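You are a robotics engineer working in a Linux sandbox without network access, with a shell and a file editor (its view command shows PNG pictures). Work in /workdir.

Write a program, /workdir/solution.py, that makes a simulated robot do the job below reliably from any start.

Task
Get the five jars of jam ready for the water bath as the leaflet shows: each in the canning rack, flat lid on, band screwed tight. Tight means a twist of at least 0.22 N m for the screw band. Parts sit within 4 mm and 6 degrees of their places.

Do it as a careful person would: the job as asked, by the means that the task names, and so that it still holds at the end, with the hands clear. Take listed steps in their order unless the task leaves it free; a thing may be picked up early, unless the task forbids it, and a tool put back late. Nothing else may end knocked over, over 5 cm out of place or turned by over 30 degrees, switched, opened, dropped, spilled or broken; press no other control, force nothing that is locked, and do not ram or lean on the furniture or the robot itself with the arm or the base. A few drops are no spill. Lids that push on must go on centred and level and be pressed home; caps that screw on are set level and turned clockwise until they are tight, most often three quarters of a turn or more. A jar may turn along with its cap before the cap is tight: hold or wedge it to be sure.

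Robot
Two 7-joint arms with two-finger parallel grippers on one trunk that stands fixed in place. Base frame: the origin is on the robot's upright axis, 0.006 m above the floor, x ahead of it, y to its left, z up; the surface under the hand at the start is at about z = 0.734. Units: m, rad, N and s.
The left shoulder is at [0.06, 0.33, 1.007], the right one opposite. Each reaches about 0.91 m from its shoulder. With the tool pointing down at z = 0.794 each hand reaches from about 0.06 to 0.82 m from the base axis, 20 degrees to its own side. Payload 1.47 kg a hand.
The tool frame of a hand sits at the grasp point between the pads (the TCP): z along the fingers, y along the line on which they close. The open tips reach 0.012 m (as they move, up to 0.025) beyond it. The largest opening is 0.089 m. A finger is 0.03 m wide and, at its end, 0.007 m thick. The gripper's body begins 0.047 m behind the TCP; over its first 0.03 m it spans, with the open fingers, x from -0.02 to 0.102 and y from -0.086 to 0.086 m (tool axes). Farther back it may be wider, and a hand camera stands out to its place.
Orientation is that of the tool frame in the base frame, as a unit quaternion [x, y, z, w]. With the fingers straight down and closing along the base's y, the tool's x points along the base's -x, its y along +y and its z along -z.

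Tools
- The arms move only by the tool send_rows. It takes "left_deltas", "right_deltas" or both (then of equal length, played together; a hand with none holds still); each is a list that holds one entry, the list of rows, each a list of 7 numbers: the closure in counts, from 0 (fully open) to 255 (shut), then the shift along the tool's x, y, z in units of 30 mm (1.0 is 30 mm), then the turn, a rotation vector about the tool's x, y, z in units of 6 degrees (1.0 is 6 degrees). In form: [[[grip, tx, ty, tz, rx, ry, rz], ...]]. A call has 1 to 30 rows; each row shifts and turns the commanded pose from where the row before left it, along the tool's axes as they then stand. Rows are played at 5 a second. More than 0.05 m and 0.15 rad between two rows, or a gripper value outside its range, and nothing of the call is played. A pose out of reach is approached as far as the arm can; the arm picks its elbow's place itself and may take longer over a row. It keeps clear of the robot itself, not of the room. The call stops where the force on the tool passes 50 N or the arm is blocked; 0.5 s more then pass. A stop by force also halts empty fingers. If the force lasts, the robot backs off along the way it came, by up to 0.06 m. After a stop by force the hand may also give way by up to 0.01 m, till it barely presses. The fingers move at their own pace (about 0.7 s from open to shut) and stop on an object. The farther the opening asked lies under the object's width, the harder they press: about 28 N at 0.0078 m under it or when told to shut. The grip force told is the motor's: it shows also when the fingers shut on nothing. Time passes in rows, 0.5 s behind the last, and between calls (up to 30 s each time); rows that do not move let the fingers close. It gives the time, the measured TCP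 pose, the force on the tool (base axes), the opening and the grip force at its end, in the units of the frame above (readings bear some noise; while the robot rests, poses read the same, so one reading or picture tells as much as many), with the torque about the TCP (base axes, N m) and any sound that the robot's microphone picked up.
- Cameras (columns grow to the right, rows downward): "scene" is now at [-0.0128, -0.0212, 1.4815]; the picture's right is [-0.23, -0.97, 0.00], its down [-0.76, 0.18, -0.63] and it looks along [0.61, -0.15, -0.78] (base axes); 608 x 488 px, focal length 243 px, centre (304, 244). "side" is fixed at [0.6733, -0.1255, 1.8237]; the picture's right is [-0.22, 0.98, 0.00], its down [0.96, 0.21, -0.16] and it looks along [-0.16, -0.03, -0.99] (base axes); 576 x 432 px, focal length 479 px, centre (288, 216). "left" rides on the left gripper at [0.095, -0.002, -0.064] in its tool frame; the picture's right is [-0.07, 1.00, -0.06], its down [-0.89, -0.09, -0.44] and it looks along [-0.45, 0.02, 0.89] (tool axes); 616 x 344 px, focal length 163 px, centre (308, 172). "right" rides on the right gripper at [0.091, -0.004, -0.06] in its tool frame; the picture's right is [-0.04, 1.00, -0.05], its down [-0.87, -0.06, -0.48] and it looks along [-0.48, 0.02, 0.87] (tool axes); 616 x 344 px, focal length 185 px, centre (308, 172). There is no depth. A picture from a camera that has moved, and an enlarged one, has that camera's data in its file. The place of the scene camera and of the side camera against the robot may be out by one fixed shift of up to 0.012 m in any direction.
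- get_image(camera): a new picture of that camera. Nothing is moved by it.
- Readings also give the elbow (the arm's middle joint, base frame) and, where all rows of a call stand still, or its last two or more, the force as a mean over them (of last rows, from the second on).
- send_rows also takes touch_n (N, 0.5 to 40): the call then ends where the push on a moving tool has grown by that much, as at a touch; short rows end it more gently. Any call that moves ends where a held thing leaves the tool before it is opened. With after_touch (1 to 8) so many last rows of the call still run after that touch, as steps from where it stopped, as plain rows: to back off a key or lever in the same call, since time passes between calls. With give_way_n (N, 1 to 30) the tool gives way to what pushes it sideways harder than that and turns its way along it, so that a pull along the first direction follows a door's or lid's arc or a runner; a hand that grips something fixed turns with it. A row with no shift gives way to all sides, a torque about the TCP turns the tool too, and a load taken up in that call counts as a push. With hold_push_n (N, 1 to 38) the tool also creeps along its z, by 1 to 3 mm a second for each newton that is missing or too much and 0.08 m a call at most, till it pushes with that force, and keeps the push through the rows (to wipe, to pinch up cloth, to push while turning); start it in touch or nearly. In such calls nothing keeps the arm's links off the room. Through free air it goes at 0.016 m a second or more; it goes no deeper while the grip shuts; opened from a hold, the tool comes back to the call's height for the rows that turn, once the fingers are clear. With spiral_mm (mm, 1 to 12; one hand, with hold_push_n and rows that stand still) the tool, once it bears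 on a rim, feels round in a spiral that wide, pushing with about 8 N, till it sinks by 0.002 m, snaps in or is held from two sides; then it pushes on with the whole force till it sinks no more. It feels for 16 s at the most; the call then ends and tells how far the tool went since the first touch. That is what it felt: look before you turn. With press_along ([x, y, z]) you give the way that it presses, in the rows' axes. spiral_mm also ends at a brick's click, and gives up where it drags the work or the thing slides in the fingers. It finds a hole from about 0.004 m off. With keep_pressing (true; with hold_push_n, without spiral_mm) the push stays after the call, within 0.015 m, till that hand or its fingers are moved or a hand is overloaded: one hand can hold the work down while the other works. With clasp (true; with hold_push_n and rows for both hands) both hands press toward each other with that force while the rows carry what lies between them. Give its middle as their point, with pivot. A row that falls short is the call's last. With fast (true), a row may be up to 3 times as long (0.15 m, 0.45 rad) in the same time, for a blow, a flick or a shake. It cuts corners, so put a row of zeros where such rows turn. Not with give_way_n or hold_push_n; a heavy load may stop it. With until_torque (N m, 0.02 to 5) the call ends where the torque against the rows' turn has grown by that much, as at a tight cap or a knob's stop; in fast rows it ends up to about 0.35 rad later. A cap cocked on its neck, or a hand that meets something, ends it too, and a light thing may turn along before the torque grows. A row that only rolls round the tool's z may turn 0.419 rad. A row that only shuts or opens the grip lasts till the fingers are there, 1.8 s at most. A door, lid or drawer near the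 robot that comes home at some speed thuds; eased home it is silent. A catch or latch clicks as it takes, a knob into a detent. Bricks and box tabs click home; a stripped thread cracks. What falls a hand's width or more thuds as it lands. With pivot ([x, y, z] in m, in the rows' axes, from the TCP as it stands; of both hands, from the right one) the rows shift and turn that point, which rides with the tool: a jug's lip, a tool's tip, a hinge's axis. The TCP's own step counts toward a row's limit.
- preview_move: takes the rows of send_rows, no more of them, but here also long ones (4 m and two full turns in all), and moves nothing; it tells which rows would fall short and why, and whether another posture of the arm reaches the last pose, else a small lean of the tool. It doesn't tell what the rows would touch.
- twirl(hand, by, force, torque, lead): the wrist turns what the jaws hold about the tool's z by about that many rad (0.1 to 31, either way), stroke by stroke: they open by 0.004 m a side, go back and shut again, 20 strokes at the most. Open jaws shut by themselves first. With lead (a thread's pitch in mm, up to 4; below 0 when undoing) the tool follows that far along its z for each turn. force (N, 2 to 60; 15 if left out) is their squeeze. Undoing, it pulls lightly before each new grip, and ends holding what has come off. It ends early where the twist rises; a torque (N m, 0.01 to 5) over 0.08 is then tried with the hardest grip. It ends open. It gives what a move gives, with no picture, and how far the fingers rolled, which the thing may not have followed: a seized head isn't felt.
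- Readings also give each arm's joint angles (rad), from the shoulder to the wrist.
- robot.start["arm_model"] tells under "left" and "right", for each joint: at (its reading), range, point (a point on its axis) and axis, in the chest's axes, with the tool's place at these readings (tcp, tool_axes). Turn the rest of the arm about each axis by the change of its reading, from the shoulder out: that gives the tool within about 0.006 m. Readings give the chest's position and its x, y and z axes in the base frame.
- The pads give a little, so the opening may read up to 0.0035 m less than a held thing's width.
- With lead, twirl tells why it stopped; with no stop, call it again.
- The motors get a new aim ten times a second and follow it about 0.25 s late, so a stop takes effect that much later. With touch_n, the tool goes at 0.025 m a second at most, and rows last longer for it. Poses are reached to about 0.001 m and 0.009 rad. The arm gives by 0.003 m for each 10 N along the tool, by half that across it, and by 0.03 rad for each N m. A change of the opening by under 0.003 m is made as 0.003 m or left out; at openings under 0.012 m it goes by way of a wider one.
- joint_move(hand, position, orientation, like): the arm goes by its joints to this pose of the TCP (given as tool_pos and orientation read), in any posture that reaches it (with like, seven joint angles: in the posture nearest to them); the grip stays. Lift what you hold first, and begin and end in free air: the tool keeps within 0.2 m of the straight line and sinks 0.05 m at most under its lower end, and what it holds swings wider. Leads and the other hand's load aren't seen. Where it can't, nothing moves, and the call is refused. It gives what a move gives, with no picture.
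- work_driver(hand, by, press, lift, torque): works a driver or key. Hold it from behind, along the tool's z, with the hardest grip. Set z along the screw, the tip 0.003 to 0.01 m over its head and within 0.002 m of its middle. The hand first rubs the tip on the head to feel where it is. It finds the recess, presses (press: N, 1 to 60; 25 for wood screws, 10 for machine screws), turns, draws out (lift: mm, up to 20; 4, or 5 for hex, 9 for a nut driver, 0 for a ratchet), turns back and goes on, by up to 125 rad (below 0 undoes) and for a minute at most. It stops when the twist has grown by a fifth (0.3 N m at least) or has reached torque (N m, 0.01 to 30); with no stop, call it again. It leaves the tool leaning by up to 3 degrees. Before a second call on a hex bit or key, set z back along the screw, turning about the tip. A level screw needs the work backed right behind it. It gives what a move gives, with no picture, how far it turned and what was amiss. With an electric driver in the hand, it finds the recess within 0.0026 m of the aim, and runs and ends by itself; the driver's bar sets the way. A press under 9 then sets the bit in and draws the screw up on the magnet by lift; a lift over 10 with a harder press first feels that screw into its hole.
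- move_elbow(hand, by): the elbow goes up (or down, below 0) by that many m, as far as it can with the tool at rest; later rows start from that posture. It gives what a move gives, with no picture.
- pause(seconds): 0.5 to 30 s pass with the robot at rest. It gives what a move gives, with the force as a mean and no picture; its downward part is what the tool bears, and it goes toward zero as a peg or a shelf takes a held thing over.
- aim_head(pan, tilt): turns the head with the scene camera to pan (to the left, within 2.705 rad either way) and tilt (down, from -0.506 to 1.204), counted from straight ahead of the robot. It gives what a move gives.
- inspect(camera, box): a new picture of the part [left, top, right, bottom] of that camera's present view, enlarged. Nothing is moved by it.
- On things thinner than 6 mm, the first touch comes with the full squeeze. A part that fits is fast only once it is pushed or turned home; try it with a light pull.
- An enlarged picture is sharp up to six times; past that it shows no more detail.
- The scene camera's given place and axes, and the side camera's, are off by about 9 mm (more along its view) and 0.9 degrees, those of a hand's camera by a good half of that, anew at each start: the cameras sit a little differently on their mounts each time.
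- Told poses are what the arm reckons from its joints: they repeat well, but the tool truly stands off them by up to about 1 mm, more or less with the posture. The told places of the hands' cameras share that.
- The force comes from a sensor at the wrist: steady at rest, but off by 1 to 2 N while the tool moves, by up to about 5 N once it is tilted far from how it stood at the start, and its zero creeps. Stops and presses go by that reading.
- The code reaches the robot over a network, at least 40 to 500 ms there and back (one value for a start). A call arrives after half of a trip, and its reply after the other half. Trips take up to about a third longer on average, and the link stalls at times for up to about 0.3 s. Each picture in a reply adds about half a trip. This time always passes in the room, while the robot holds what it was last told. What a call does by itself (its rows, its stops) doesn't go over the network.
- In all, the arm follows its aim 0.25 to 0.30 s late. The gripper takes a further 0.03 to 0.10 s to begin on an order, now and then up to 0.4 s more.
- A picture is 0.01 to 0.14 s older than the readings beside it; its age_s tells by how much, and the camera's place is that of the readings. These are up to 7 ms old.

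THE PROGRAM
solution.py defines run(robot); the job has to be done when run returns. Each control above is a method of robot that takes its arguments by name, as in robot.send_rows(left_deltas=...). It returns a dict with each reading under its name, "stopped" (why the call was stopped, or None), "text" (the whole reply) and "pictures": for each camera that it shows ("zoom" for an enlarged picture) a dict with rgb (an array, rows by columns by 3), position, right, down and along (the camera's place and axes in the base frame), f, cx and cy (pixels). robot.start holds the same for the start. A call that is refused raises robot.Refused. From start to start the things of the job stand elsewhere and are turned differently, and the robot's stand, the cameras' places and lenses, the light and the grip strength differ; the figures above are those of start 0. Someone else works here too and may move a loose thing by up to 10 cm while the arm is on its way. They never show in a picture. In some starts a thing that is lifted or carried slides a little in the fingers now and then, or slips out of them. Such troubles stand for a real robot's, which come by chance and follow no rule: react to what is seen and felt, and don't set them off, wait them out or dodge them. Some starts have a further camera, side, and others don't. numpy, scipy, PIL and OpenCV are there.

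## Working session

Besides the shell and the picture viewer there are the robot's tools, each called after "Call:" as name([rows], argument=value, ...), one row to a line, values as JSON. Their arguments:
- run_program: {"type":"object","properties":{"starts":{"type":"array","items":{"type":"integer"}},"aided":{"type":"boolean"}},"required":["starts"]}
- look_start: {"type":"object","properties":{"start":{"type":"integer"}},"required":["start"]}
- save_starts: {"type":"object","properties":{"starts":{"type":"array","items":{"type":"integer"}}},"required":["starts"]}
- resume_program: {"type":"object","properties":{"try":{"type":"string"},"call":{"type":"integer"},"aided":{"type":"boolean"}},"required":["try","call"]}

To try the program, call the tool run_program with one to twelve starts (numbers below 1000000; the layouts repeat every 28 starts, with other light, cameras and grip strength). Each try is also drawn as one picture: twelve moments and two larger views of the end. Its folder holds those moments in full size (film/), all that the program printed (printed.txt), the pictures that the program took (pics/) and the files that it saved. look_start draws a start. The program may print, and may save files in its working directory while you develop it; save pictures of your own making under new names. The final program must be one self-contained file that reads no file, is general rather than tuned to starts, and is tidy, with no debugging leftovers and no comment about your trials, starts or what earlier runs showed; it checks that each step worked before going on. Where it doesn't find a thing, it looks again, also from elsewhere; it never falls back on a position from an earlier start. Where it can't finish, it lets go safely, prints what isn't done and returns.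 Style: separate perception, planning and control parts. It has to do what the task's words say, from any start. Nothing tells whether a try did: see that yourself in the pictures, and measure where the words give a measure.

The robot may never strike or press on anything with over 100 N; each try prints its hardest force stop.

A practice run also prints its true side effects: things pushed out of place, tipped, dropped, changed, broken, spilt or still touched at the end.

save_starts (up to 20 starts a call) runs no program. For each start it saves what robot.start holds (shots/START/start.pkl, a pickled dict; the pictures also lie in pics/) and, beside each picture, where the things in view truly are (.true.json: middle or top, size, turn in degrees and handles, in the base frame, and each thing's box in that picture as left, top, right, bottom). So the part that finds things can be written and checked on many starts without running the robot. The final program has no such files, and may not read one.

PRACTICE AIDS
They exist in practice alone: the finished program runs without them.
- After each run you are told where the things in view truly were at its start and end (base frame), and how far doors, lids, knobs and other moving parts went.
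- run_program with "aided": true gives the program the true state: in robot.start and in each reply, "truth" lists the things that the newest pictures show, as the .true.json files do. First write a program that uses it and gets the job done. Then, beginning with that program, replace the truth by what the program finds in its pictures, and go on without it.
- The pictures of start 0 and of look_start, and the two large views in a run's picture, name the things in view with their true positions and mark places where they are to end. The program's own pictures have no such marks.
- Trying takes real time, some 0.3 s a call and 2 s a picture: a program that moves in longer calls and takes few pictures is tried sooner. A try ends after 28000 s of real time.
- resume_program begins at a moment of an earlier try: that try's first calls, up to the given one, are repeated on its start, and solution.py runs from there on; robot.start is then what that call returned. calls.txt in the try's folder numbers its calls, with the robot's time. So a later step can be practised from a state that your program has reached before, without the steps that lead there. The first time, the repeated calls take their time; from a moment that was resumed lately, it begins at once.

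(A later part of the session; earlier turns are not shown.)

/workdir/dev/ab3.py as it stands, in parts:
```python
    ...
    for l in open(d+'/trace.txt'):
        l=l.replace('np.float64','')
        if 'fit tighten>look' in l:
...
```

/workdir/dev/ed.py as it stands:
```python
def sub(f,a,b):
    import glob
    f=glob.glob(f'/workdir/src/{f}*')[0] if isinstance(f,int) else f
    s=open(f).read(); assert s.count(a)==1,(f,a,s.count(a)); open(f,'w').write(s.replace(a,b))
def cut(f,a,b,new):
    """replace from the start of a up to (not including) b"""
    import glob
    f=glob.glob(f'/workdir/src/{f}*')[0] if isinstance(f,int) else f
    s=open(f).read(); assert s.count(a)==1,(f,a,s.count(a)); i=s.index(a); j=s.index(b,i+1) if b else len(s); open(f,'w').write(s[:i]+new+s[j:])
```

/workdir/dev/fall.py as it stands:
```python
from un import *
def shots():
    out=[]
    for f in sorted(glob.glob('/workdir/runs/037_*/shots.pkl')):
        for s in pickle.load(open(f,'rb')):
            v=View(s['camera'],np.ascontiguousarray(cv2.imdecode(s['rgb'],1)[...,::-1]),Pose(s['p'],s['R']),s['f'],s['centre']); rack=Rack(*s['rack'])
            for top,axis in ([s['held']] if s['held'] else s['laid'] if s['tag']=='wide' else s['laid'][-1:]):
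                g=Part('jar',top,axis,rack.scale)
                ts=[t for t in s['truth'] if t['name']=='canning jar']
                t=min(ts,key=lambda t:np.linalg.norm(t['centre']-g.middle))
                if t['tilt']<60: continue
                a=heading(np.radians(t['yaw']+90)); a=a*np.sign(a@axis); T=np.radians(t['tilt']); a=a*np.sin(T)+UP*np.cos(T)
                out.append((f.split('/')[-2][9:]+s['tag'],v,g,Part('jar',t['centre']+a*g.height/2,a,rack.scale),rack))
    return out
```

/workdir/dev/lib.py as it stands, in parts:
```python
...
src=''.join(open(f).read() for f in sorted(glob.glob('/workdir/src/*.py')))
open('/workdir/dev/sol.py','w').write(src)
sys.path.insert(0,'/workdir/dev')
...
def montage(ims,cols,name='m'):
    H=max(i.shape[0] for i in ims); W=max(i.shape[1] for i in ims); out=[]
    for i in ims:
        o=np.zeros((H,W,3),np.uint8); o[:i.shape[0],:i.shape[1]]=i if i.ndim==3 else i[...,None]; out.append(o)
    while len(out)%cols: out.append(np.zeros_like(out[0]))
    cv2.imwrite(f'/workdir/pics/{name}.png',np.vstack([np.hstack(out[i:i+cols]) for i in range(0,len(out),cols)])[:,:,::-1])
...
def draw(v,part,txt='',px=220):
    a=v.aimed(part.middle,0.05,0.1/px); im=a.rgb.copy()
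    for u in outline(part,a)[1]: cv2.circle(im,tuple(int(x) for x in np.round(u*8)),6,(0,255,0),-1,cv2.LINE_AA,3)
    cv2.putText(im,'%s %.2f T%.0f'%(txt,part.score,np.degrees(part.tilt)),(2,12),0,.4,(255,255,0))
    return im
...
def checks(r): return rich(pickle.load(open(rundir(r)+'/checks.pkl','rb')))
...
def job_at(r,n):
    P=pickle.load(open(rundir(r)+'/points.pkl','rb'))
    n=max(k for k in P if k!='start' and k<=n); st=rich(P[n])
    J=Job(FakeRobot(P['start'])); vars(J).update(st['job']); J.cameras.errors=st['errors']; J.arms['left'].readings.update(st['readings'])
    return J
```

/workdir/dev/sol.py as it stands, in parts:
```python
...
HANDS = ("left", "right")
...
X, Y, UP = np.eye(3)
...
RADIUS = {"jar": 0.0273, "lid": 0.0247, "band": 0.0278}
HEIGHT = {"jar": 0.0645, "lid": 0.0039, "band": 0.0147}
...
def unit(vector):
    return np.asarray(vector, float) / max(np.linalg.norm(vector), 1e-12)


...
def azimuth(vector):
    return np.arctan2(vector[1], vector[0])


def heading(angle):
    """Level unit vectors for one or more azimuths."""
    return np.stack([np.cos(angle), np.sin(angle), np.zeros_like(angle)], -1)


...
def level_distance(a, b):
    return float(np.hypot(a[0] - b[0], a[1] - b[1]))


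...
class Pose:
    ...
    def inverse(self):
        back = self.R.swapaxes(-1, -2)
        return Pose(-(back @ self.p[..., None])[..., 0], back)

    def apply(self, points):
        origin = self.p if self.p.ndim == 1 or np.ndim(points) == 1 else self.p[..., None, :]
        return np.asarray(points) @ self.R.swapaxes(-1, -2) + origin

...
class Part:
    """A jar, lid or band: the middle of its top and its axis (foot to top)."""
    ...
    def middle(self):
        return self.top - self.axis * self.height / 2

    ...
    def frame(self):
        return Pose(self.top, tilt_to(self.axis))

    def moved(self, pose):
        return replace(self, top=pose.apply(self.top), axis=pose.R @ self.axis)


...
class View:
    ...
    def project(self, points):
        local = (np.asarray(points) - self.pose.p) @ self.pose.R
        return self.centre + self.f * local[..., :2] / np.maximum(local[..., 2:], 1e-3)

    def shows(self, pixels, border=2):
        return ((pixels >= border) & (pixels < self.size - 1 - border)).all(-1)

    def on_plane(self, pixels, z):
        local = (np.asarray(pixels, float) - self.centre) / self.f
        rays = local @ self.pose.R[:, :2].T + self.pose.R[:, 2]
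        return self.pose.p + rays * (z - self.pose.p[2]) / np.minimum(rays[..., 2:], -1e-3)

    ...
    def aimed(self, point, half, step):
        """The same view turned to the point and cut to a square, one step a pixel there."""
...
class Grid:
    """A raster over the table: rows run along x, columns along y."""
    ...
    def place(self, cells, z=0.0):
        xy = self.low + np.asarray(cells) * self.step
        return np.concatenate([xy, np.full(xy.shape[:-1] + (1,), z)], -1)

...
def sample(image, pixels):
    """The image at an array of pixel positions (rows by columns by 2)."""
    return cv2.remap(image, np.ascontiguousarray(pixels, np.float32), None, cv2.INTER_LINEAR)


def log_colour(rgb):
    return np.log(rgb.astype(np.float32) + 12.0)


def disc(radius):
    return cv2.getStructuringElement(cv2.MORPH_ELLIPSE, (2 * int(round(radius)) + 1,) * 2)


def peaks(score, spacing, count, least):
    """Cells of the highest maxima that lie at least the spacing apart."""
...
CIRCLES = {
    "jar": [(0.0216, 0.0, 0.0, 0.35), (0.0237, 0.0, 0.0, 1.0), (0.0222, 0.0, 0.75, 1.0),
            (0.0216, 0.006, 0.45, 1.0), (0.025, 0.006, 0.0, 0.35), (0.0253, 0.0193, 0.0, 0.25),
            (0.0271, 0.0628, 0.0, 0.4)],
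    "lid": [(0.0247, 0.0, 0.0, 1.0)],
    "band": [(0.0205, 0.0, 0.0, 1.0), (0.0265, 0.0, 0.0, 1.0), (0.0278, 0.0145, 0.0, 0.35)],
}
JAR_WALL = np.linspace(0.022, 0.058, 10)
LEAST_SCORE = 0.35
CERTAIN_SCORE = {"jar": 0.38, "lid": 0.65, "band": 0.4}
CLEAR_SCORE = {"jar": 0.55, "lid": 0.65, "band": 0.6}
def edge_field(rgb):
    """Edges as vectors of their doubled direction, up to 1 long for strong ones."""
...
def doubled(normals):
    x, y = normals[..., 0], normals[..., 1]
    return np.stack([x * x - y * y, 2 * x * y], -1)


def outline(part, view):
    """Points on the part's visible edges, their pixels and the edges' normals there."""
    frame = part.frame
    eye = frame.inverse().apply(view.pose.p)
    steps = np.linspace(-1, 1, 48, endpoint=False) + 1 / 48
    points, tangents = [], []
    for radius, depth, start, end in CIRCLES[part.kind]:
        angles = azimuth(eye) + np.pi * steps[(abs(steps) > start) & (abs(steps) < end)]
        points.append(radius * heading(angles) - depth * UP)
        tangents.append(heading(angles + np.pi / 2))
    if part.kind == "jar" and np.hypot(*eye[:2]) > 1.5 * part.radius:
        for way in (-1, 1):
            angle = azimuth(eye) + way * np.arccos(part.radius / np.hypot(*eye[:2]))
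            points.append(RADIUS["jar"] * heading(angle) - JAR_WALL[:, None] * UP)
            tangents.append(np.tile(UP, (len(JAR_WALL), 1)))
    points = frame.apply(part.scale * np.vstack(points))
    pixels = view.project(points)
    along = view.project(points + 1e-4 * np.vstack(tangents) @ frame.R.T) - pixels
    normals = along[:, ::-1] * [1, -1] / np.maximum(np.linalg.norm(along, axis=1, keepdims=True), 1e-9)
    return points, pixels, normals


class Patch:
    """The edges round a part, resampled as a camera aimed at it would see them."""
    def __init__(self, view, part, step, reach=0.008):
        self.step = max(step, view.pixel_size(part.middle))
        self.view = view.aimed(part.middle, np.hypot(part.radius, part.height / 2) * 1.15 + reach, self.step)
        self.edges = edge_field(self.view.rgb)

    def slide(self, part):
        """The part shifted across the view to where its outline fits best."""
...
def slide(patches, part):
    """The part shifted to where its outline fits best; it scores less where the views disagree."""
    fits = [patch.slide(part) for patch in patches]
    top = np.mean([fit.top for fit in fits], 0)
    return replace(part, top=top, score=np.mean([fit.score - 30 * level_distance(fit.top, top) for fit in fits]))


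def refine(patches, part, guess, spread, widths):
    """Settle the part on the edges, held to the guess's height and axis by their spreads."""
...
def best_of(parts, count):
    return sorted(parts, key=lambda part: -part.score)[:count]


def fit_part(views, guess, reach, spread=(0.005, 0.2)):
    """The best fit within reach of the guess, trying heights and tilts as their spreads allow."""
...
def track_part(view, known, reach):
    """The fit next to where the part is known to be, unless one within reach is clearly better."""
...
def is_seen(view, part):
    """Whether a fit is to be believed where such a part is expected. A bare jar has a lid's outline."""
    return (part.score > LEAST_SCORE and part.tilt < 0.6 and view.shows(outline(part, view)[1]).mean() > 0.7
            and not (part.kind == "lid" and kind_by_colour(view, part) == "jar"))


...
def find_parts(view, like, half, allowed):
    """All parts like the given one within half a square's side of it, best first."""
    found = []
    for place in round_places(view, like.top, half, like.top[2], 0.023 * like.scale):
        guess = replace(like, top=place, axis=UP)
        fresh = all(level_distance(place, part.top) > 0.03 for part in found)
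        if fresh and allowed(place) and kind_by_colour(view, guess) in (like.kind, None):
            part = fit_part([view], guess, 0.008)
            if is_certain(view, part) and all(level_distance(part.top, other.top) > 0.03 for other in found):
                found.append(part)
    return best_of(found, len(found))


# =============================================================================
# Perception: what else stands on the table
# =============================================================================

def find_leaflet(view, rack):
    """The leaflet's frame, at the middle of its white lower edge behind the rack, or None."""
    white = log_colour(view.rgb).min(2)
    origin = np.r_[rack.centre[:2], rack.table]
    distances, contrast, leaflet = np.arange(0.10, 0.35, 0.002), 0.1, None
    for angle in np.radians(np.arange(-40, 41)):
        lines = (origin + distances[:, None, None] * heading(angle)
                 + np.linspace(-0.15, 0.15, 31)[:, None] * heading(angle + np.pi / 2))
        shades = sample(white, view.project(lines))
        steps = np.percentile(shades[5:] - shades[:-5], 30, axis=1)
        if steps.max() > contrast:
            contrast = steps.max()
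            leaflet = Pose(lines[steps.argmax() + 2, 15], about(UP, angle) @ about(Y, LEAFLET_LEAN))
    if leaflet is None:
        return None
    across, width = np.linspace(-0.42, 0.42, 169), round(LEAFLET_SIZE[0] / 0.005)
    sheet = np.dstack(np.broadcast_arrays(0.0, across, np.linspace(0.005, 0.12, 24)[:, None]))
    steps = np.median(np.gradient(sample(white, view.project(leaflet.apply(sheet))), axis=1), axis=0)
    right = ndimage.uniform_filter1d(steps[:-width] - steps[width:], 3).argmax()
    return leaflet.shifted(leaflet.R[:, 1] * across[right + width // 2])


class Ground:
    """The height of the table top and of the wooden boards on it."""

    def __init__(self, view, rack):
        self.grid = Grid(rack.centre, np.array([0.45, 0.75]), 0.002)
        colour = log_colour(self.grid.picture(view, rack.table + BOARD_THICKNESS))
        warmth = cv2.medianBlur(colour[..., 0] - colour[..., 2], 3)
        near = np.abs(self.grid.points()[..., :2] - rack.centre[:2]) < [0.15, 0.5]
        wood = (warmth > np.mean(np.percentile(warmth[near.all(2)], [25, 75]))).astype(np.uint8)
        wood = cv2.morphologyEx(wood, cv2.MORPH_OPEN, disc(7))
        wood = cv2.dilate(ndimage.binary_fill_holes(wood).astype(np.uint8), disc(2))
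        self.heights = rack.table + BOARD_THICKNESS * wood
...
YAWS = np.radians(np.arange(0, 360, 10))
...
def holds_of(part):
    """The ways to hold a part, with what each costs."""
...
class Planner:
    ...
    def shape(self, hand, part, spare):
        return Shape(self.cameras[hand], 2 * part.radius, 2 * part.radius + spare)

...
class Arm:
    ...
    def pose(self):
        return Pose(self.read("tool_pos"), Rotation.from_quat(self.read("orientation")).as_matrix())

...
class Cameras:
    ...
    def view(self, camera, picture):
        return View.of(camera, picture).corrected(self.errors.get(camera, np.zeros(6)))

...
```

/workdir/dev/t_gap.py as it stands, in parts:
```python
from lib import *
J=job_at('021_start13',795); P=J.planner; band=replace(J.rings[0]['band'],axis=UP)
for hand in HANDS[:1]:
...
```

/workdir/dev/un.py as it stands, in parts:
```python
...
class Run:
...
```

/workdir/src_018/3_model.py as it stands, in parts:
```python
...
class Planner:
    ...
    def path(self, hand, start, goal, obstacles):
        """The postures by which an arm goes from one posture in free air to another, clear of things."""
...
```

View /workdir/pics/m.png

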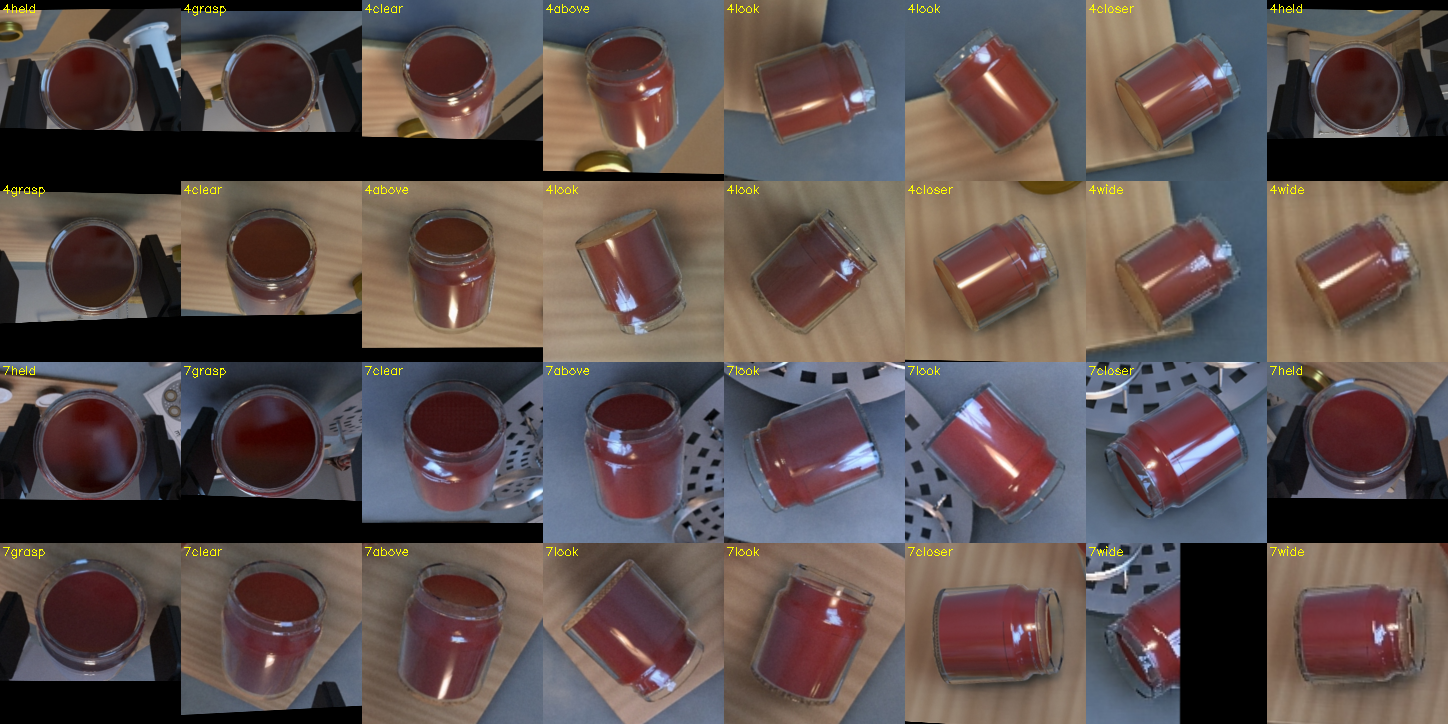

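```bash
cd /workdir && grep -h -B7 "TROUBLE" runs/037_start{1,4}/trace.txt | grep "fit" | cut -c1-220; cat > /tmp/t.py <<'EOF'
import sys; sys.path.insert(0,'/workdir/dev')
from fall import *
S=[s for s in shots() if any(k in s[0] for k in ('look','closer'))]
rs=np.arange(0.018,0.030,0.0003); ds=np.arange(-0.003,0.069,0.0005)
W=[];N=[];Fa=[];Fb=[]
for n,v,g,t,r in S:
    P=Patch(v,t,0.0004); F=t.frame; eye=F.inverse().apply(v.pose.p); az=azimuth(eye)
    def sc(pts,tan):
        sh=pts.shape[:-1]; p=F.apply(t.scale*pts.reshape(-1,3)); u=P.view.project(p); a=P.view.project(p+1e-4*np.broadcast_to(tan,pts.shape).reshape(-1,3)@F.R.T)-u
        nn=a[:,::-1]*[1,-1]/np.linalg.norm(a,axis=1,keepdims=True); return (sample(P.edges,u.reshape(len(ds),-1,2)).reshape(-1,2)*doubled(nn)).sum(1).reshape(sh)
    def at(ang): return rs[None,:,None,None]*heading(az+ang)-ds[:,None,None,None]*UP
    w=np.arccos(t.radius/np.hypot(*eye[:2])); W.append(sc(at(np.array([-w,w])),UP).mean(2))
    a=np.linspace(-1.1,1.1,15); N.append(sc(at(a),heading(az+a+np.pi/2)).mean(2))
    f=sc(at(a+np.pi),heading(az+a+np.pi/2)).mean(2); e=(eye[2]+0.03)/np.hypot(*eye[:2])
    if e>0.25: Fa.append(f)
    if e<-0.25: Fb.append(f)
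ims=[]
for name,M in zip(['wall','near','far_mouth','far_foot'],(W,N,Fa,Fb)):
    print(name,len(M)); M=np.mean(M,0); im=cv2.applyColorMap(np.uint8(np.clip(M/0.7,0,1)*255),cv2.COLORMAP_JET)[...,::-1]; im=np.ascontiguousarray(cv2.resize(im,None,fx=7,fy=5,interpolation=cv2.INTER_NEAREST))
    for r in range(19,30): cv2.putText(im,str(r),(int((r-18)/0.3*7)-4,712),0,.3,(255,255,255))
    for d in range(0,66,5): cv2.putText(im,str(d),(0,int((d+3)*10)+6),0,.35,(255,255,255))
    ims.append(im)
    if name=='wall': print([(round(d*1e3),round(rs[m.argmax()]*1e3,1),int(100*m.max())) for d,m in zip(ds[::4],M[::4])])
    else: print([(round(ds[c[0]]*1e3,1),round(rs[c[1]]*1e3,1),int(100*M[c])) for c in peaks(M*(M==cv2.dilate(M,disc(2))),3,7,0.15)])
montage(ims,4)
EOF
python /tmp/t.py | sed 's/np.float64//g'
```

```text
   #80 fit pick>check>look jar [646.7 356.3 818.3] moved [ 0.3 -0.5  0.2] tilt 0.3 score 0.68 jar | ERR [ 0.9 -0.6  0.4] tilt 0 yaw 42 jar 42.0
   #84 fit pick>check>look jar [630.2 372.8 820.8] moved [-16.5  16.5   2.5] tilt 9.3 score 0.60 lid | ERR [-11.7  12.8   3.4] tilt 0 yaw 42 jar 42.0
   #74 fit pick>locate jar [610.1 347.5 800.2] moved [-1.   1.   0.9] tilt 0.3 score 0.65 jar | ERR [ 0.2 -0.6  0.7] tilt 0 yaw 89 jar 89.0
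   #77 fit pick>check>look jar [610.6 347.8 799.8] moved [ 0.5  0.2 -0.4] tilt 0.6 score 0.54 jar | ERR [ 0.4 -0.5  0.3] tilt 0 yaw 89 jar 89.0
   #80 fit pick>check>look jar [630.6 428.  791. ] moved [20.  80.2 -8.9] tilt 12.0 score 0.59 lid | ERR [17.  74.7 -7.9] tilt 0 yaw 89 jar 89.0
wall 30
[(-3, (25.5), 0), (-1, (24.0), 12), (1, (24.0), 28), (3, (24.0), 26), (5, (23.7), 31), (7, (23.4), 33), (9, (22.5), 48), (11, (22.8), 48), (13, (22.5), 37), (15, (25.8), 13), (17, (26.1), 31), (19, (26.4), 48), (21, (27.3), 51), (23, (27.3), 46), (25, (24.3), 49), (27, (24.3), 58), (29, (24.3), 60), (31, (24.0), 61), (33, (24.0), 62), (35, (23.7), 62), (37, (23.7), 64), (39, (23.7), 64), (41, (23.7), 65), (43, (23.4), 65), (45, (23.4), 65), (47, (23.4), 63), (49, (23.4), 61), (51, (23.1), 59), (53, (23.1), 57), (55, (23.1), 57), (57, (22.8), 51), (59, (22.8), 42), (61, (27.6), 25), (63, (27.6), 19), (65, (27.0), 10), (67, (25.2), 3)]
near 30
[((5.5), (22.5), 50), ((61.0), (22.8), 47), ((60.5), (24.0), 46), ((63.0), (18.0), 36), ((-1.5), (20.7), 33), ((-0.5), (23.4), 32), ((63.0), (27.0), 28)]
far_mouth 3
[((4.0), (18.9), 66), ((4.5), (20.1), 66), ((6.0), (23.4), 57), ((7.0), (25.8), 50), ((0.0), (23.1), 45), ((0.5), (24.3), 41), ((8.5), (30.0), 40)]
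far_foot 6
[((65.0), (24.0), 64), ((65.0), (21.6), 60), ((65.5), (19.8), 59), ((62.0), (27.0), 55), ((67.5), (18.0), 53)]
```

View /workdir/pics/m.png

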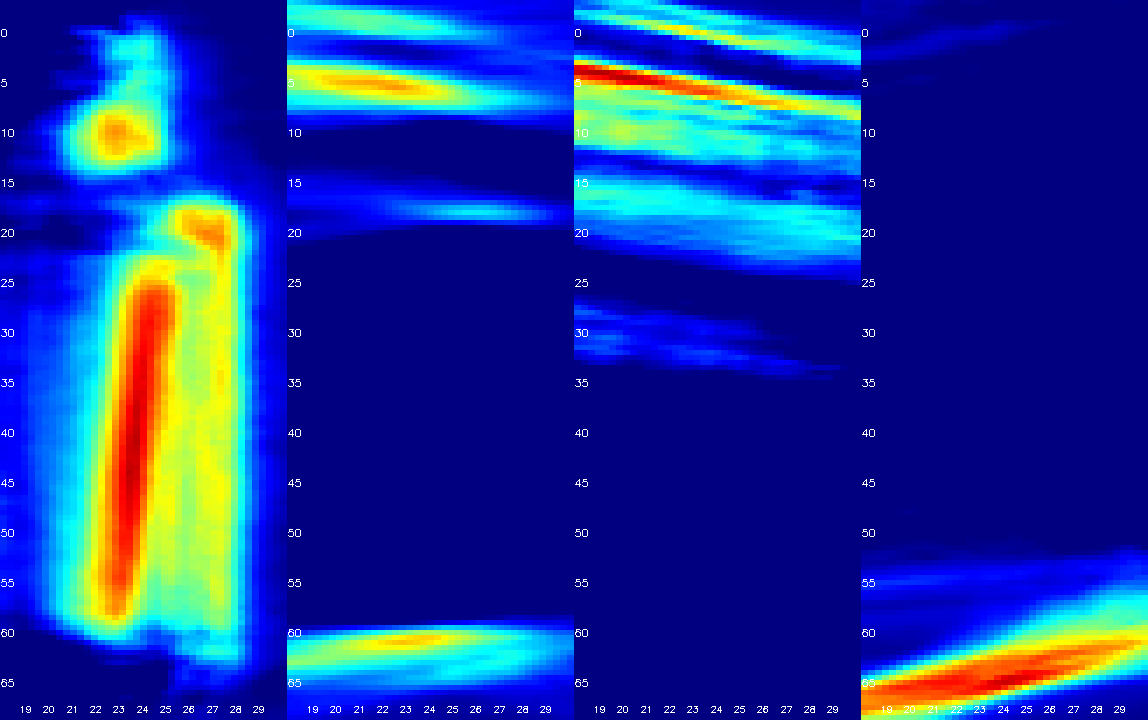

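```bash
cd /workdir && cat > /tmp/e.py <<'EOF'
import sys; sys.path.insert(0,'/workdir/dev')
from ed import *
sub(2,'''JAR_WALL = np.linspace(0.022, 0.058, 10)
''','''# Straight edges along a jar's flanks: radius and depth at both ends, and the number of points.
FLANKS = [((0.0273, 0.022), (0.0273, 0.058), 10)]
# A jar that is seen from its side or its foot shows mostly by the jam in it.
SIDE_CIRCLES = [(0.0237, 0.0, 0.0, 0.3), (0.0225, 0.0055, 0.0, 0.4), (0.0233, 0.0608, 0.0, 0.4)]
SIDE_FLANKS = [((0.0273, 0.019), (0.0273, 0.058), 8), ((0.0245, 0.025), (0.0228, 0.058), 14),
               ((0.0227, 0.008), (0.0227, 0.0125), 5), ((0.0235, 0.0142), (0.0258, 0.0168), 4)]
''')
cut(2,'''    points, tangents = [], []
''','''    points = frame.apply(part.scale''','''    circles, flanks = CIRCLES[part.kind], FLANKS
    if part.fallen and (view.camera == "scene" or unit(eye)[2] < 0.3):
        circles, flanks = SIDE_CIRCLES, SIDE_FLANKS
    points, tangents = [], []
    for radius, depth, start, end in circles:
        angles = azimuth(eye) + np.pi * steps[(abs(steps) > start) & (abs(steps) < end)]
        points.append(radius * heading(angles) - depth * UP)
        tangents.append(heading(angles + np.pi / 2))
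    if part.kind == "jar" and np.hypot(*eye[:2]) > 1.5 * part.radius:
        for way, (start, end, count) in product((-1, 1), flanks):
            plane = np.array([heading(azimuth(eye) + way * np.arccos(part.radius / np.hypot(*eye[:2]))), -UP])
            points.append(np.linspace(start, end, count) @ plane)
            tangents.append(np.tile(unit(np.subtract(start, end)) @ plane, (count, 1)))
''')
sub(2,'''        self.edges = edge_field(self.view.rgb)
''','''        pictured = cv2.erode(self.view.rgb.any(2).astype(np.uint8), disc(3))
        self.edges = edge_field(self.view.rgb) * pictured[..., None]
''')
sub(2,'''    return (part.score > LEAST_SCORE and part.tilt < 0.6 and view.shows(outline(part, view)[1]).mean() > 0.7
''','''    return (part.score > LEAST_SCORE and (part.tilt < 0.6 or part.fallen)
            and view.shows(outline(part, view)[1]).mean() > 0.7
''')
EOF
python /tmp/e.py; cat > /tmp/t.py <<'EOF'
import sys; sys.path.insert(0,'/workdir/dev')
from fall import *
ims=[]
for r,n in (('037_start1',84),('037_start4',80)):
    c=[c for c in checks(r) if c['n']==n][0]; f=track_part(c['view'],c['guess'],0.006); print((f.top-c['guess'].top)*1e3,f.score,c['view'].shows(outline(f,c['view'])[1]).mean()); ims.append(draw(c['view'],f,n,300))
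montage(ims,2)
V={}
for d in sorted(glob.glob('/workdir/runs/034_*'))+sorted(glob.glob('/workdir/runs/021_*')):
    J=job_at(d.split('/')[-1],60)
    for h in HANDS:
        for kind in RADIUS:
            p=Part(kind,np.zeros(3),UP,J.rack.scale); L=J.cameras.lenses[h]
            V.setdefault(kind,[]).append({(round(np.degrees(np.arctan2(hold.R[0,2],-hold.R[2,2]))),int(c>4.9)):L.shows(outline(p.moved(hold.inverse()),L)[1]).mean() for hold,c in list(holds_of(p))[::-1]})
for kind in V:
    print(kind,{k:[int(100*x) for x in np.percentile([v[k] for v in V[kind] if k in v],[0,50])] for k in sorted(V[kind][0])})
EOF
python /tmp/t.py | sed 's/np.float64//g'
```

```text
[-0.09  0.17  0.04] 0.47503828586019164 1.0
[ 0.05  0.97 -0.34] 0.4658502778694113 1.0
jar {(-34, 1): [100, 100], (-16, 0): [100, 100], (-8, 0): [100, 100], (0, 0): [100, 100], (8, 0): [100, 100], (16, 0): [100, 100], (20, 1): [81, 100], (24, 0): [100, 100], (36, 1): [88, 100], (46, 1): [96, 100], (56, 1): [100, 100], (60, 1): [100, 100], (70, 1): [100, 100], (79, 1): [94, 100]}
lid {(-16, 0): [100, 100], (-8, 0): [100, 100], (0, 0): [100, 100], (8, 0): [100, 100], (16, 0): [100, 100], (20, 1): [100, 100], (24, 0): [100, 100], (32, 0): [100, 100], (36, 1): [100, 100], (46, 1): [100, 100], (56, 1): [100, 100]}
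band {(-16, 0): [100, 100], (-8, 0): [100, 100], (0, 0): [100, 100], (8, 0): [100, 100], (16, 0): [100, 100], (20, 1): [100, 100], (24, 0): [100, 100], (36, 1): [100, 100], (46, 1): [100, 100], (56, 1): [100, 100]}
```

```bash
cd /workdir && grep -n "SIDE_CIRCLES\|pictured\|fallen" src/*.py | cut -c1-170; cat > /tmp/t.py <<'EOF'
import sys; sys.path.insert(0,'/workdir/dev')
from fall import *
S=shots()
R=Run('036_start23'); s=R.rack.scale; a=heading(np.radians(-5)); t=Part('jar',np.array([.461,.028,.759])+a*HEIGHT['jar']*s/2,a,s)
S+=[('23wide',R.view(74),t,t,R.rack),('23closer',R.view(79),t,t,R.rack),('23closer',R.view(324),t,t,R.rack)]
for n,v,g,t,r in S:
    if v.camera!='scene': continue
    mid=np.r_[t.middle[:2]+[.006,-.005],r.table+0.004+t.radius]; fits=[]; t0=time.time()
    for az in YAWS[::2]:
        g=replace(t,top=mid+heading(az)*t.height/2,axis=heading(az))
        if not fits: P=[Patch(v,g,0.0012,0.02)]; F=[Patch(v,g,0.0006,0.025)]
        fits.append(refine(F,slide(P,g),g,(0.004,0.2),[2.0,1.2]))
    b,=best_of(fits,1); o=max(f.score for f in fits if f.axis@t.axis<0.9); up=fit_part([v],replace(t,top=mid+UP*0.037,axis=UP),0.02)
    print(n,'%.2fs'%(time.time()-t0),(b.middle-t.middle)*1000,'ang %d score %.2f other %.2f upright %.2f'%(np.degrees(np.arccos(b.axis@t.axis)),b.score,o,up.score))
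EOF
python /tmp/t.py
```

```text
src/0_common.py:179:    def fallen(self):
src/2_parts.py:19:SIDE_CIRCLES = [(0.0237, 0.0, 0.0, 0.3), (0.0225, 0.0055, 0.0, 0.4), (0.0233, 0.0608, 0.0, 0.4)]
src/2_parts.py:47:    if part.fallen and (view.camera == "scene" or unit(eye)[2] < 0.3):
src/2_parts.py:48:        circles, flanks = SIDE_CIRCLES, SIDE_FLANKS
src/2_parts.py:72:        pictured = cv2.erode(self.view.rgb.any(2).astype(np.uint8), disc(3))
src/2_parts.py:73:        self.edges = edge_field(self.view.rgb) * pictured[..., None]
src/2_parts.py:198:    return (part.score > LEAST_SCORE and (part.tilt < 0.6 or part.fallen)
src/5_job.py:26:# How much higher than it seems a loose part may lie: it may have fallen off its peg, or onto the rack.
src/5_job.py:257:        clear = 0.06 * UP if part.fallen else part.axis * ((part.top - grasp.p) @ part.axis + 0.04)
src/5_job.py:562:        direct = self.planner.transfer([part for part in parts if not part.fallen],
1closer 0.35s [ 0.55 -2.31  2.15] ang 7 score 0.64 other 0.45 upright 0.27
1closer 0.33s [ 3.68 -0.01 -2.36] ang 3 score 0.47 other 0.44 upright 0.35
1wide 0.30s [ 0.72 -2.97  2.81] ang 7 score 0.55 other 0.40 upright 0.37
1wide 0.28s [-3.54 -2.77 -1.05] ang 5 score 0.53 other 0.52 upright 0.42
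12closer 0.36s [ 2.06 -0.04 -2.86] ang 3 score 0.63 other 0.50 upright 0.28
12closer 0.34s [ 3.57 -0.47 -4.8 ] ang 2 score 0.47 other 0.42 upright 0.35
12wide 0.26s [ 3.29  0.87 -2.44] ang 5 score 0.53 other 0.46 upright 0.39
12wide 0.25s [-3.87 -0.34 -1.89] ang 3 score 0.59 other 0.52 upright 0.45
4closer 0.33s [ 4.55 -1.28 -6.44] ang 6 score 0.62 other 0.44 upright 0.21
4closer 0.33s [ 2.75  0.12 -3.  ] ang 0 score 0.58 other 0.46 upright 0.19
4wide 0.26s [ 4.63 -1.4  -6.81] ang 9 score 0.55 other 0.40 upright 0.28
4wide 0.25s [ 6.86  1.13 -7.04] ang 3 score 0.47 other 0.39 upright 0.32
7closer 0.33s [-1.96  0.    2.55] ang 3 score 0.54 other 0.36 upright 0.25
7closer 0.35s [ 3.01  0.72 -4.81] ang 1 score 0.65 other 0.48 upright 0.23
7wide 0.27s [-5.19 -0.34  6.02] ang 13 score 0.28 other 0.19 upright 0.25
7wide 0.27s [ 3.89  1.1  -6.36] ang 2 score 0.58 other 0.53 upright 0.27
9closer 0.31s [ 0.95 -0.24  0.27] ang 2 score 0.58 other 0.42 upright 0.28
9closer 0.33s [ 5.88  2.83 -6.82] ang 3 score 0.56 other 0.37 upright 0.16
9wide 0.26s [ 0.62 -0.36  0.13] ang 2 score 0.50 other 0.47 upright 0.37
9wide 0.25s [ 4.53  3.46 -6.63] ang 2 score 0.50 other 0.46 upright 0.25
23wide 0.26s [ 2.61 -4.24  1.43] ang 4 score 0.49 other 0.48 upright 0.39
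23closer 0.33s [-0.62 -5.06  1.74] ang 175 score 0.45 other 0.45 upright 0.31
23closer 0.31s [-2.62 -0.39  3.07] ang 174 score 0.44 other 0.44 upright 0.32
```

```bash
cd /workdir && cat > /tmp/e.py <<'EOF'
import sys; sys.path.insert(0,'/workdir/dev')
from ed import *
sub(2,'''LEAST_SCORE = 0.35
''','''# The jam as two convex bodies, in the neck and under it, each by its circles' radii and depths.
JAM = [[(0.0225, 0.0055), (0.0227, 0.0135)], [(0.0227, 0.0135), (0.0262, 0.018), (0.0245, 0.025)],
       [(0.0245, 0.025), (0.0228, 0.0608)]]
LEAST_SCORE = 0.35
''')
sub(2,"# The jam as two convex bodies, in the neck and under it, each by its circles' radii and depths.","# The jam as convex bodies, in the neck, in the shoulder and under it, each by its circles' radii and depths.")
sub(2,'''    return best_of(found, len(found))

''','''    return best_of(found, len(found))


def redness(rgb):
    colour = log_colour(rgb)
    return np.clip(colour[..., 0] - colour[..., 1], 0.0, 0.8)


def jam_mask(view, jar):
    """Where the view shows the jar's jam, if nothing hides it."""
    mask = np.zeros(view.rgb.shape[:2], np.uint8)
    for body in JAM:
        points = np.vstack([radius * heading(np.arange(32) * np.pi / 16) - depth * UP for radius, depth in body])
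        corners = np.round(16 * view.project(jar.frame.apply(jar.scale * points))).astype(np.int32)
        cv2.fillConvexPoly(mask, cv2.convexHull(corners), 1, shift=4)
    return mask


def jam_match(view, jar, others):
    """How well the border of what is red follows the jar's jam, from -1 to 1, leaving out the other jars."""
    view = view.aimed(jar.middle, 0.05, 0.0005)
    mask = jam_mask(view, jar)
    border = cv2.morphologyEx(mask, cv2.MORPH_GRADIENT, disc(8)) > sum(jam_mask(view, other) for other in others)
    inside, red = mask[border] - 0.5, redness(view.rgb)[border]
    return float(np.cov(inside, red)[0, 1] / (0.5 * (red.std() + 0.02))) if len(red) > 1000 else 0.0


def red_places(view, centre, half, z, known):
    """Places in the plane at height z where there is jam that belongs to none of the known jars."""
    red = (redness(view.rgb) > 0.55).astype(np.float32)
    for jar in known:
        red[jam_mask(view, jar) > 0] = 0.0
    grid = Grid(centre, half, 0.003)
    blot = disc(0.025 / grid.step)
    share = cv2.filter2D(sample(red, view.project(grid.points(z))), -1, blot / blot.sum())
    return [grid.place(cell, z) for cell in peaks(cv2.GaussianBlur(share, (0, 0), 2), 0.045 / grid.step, 8, 0.3)]


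def fit_fallen_jar(view, middle, scale, others):
    """The jar on its side, about that place, that fits the view best; its score is that of its jam."""
    guesses = [Part("jar", middle + axis * HEIGHT["jar"] * scale / 2, axis, scale)
               for axis in heading(np.radians(np.arange(0, 360, 20)))]
    coarse, fine = [Patch(view, guesses[0], 0.0012, 0.025)], [Patch(view, guesses[0], 0.0006, 0.03)]
    fits = [refine(fine, slide(coarse, guess), guess, (0.002, 0.1), [2.0, 1.2]) for guess in guesses]
    return best_of([replace(fit, score=jam_match(view, fit, others)) for fit in best_of(fits, 8)], 1)[0]

''')
EOF
python /tmp/e.py; cat > /tmp/t.py <<'EOF'
import sys; sys.path.insert(0,'/workdir/dev')
from fall import *
S=shots()
R=Run('036_start23'); s=R.rack.scale; a=heading(np.radians(-5)); t=Part('jar',np.array([.461,.028,.759])+a*HEIGHT['jar']*s/2,a,s)
S+=[('23wide',R.view(74),t,t,R.rack),('23closer',R.view(79),t,t,R.rack),('23closer',R.view(324),t,t,R.rack)]
ims=[]
for n,v,g,t,r in S:
    if v.camera!='scene': continue
    mid=np.r_[t.middle[:2]+[.006,-.005],r.table+0.004+t.radius]; t0=time.time()
    ps=red_places(v,mid,0.06,mid[2],[]); p=min(ps,key=lambda p:level_distance(p,mid)) if ps else mid
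    b=fit_fallen_jar(v,p,t.scale,[])
    fl=replace(b,top=b.top-b.axis*b.height,axis=-b.axis); fl=refine([Patch(v,fl,0.0006)],slide([Patch(v,fl,0.0012)],fl),fl,(.002,.1),[2,1.2])
    up=fit_part([v],replace(t,top=mid+UP*0.037,axis=UP),0.02)
    print(n,len(ps),(p-t.middle)[:2]*1000,(b.middle-t.middle)*1000,'ang %d score %.2f flipped %.2f upright %.2f'%(np.degrees(np.arccos(b.axis@t.axis)),b.score,jam_match(v,fl,[]),jam_match(v,up,[])))
print('upright jars')
o=[]
for r in ['034_start28','034_start33','034_start36','034_start39','034_start42','021_start3','021_start8','021_start13']:
    C=[c for c in checks(r) if c['n']<60 and 'gather' in c['at'] and c['part'].kind=='jar']
    for c in C:
        v,p=c['view'],c['part']; oth=[d['part'] for d in C if level_distance(d['part'].top,p.top)>.03]
        z=p.top[2]-p.height+p.radius; b=fit_fallen_jar(v,v.on_plane(v.project(p.middle),z),p.scale,oth); o.append((int(100*jam_match(v,p,oth)),int(100*b.score)))
print(sorted(o,key=lambda x:x[0]-x[1]))
EOF
python /tmp/t.py
```

```text
1closer 1 [ 3. -2.] [ 1.21 -0.52  3.31] ang 5 score 0.55 flipped 0.53 upright 0.21
1closer 3 [-15.  -8.] [ 4.72  0.58 -3.57] ang 3 score 0.55 flipped 0.49 upright 0.42
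1wide 1 [3. 1.] [ 1.22 -1.76  2.34] ang 4 score 0.47 flipped 0.50 upright 0.19
1wide 3 [-15.  -5.] [ 3.53 -0.78 -4.3 ] ang 177 score 0.50 flipped 0.40 upright 0.22
12closer 1 [6. 4.] [ 2.11 -0.06 -2.99] ang 3 score 0.69 flipped 0.63 upright 0.25
12closer 3 [-9.  1.] [ 3.35 -0.51 -4.58] ang 2 score 0.63 flipped 0.56 upright 0.39
12wide 1 [6. 4.] [ 3.14  0.12 -2.79] ang 3 score 0.57 flipped 0.56 upright 0.24
12wide 3 [-9.  1.] [ 1.18 -0.73 -4.76] ang 178 score 0.62 flipped 0.48 upright 0.25
4closer 1 [ 3. -5.] [ 3.96 -1.17 -5.37] ang 5 score 0.53 flipped 0.48 upright 0.20
4closer 1 [ 3. -2.] [ 3.43  0.29 -3.96] ang 0 score 0.56 flipped 0.51 upright 0.10
4wide 0 [ 6. -5.] [ 5.8  -2.04 -7.34] ang 12 score 0.52 flipped 0.47 upright 0.24
4wide 0 [ 6. -5.] [ 7.38  0.47 -7.11] ang 6 score 0.53 flipped 0.48 upright 0.15
7closer 1 [ 3. -2.] [-1.92 -0.08  2.39] ang 3 score 0.67 flipped 0.62 upright 0.30
7closer 1 [ 3. 13.] [ 3.21  0.91 -5.14] ang 1 score 0.66 flipped 0.59 upright 0.15
7wide 1 [-6. 13.] [-5.    0.49  4.82] ang 11 score 0.35 flipped 0.37 upright 0.30
7wide 2 [ 3. 10.] [ 3.57  0.63 -5.83] ang 1 score 0.64 flipped 0.57 upright 0.21
9closer 1 [6. 1.] [-0.11 -0.25  1.76] ang 3 score 0.68 flipped 0.65 upright 0.30
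9closer 1 [12. -2.] [ 4.64  2.2  -5.6 ] ang 3 score 0.59 flipped 0.59 upright 0.16
9wide 1 [6. 1.] [-0.33 -0.85  1.82] ang 2 score 0.72 flipped 0.69 upright 0.50
9wide 1 [12. -2.] [ 3.8   2.67 -5.75] ang 3 score 0.60 flipped 0.59 upright 0.31
23wide 2 [ 3. -5.] [-1.03 -4.19  2.27] ang 174 score 0.70 flipped 0.44 upright 0.33
23closer 2 [ 6. -5.] [ 0.66 -4.84  3.8 ] ang 2 score 0.68 flipped 0.67 upright 0.38
23closer 2 [ 3. -2.] [-1.28 -0.71  4.85] ang 3 score 0.69 flipped 0.67 upright 0.38
upright jars
[(60, 63), (61, 63), (51, 53), (61, 62), (60, 60), (70, 70), (71, 68), (49, 46), (72, 68), (62, 57), (63, 58), (61, 55), (70, 64), (67, 61), (75, 68), (59, 52), (51, 44), (58, 51), (63, 55), (69, 61), (64, 56), (64, 56), (56, 48), (52, 43), (56, 47), (59, 49), (59, 49), (58, 48), (67, 56), (61, 50), (54, 43), (68, 57), (68, 56), (61, 49), (63, 51), (72, 59), (59, 46), (62, 49), (60, 47), (59, 45), (52, 38), (69, 55), (78, 63)]
```

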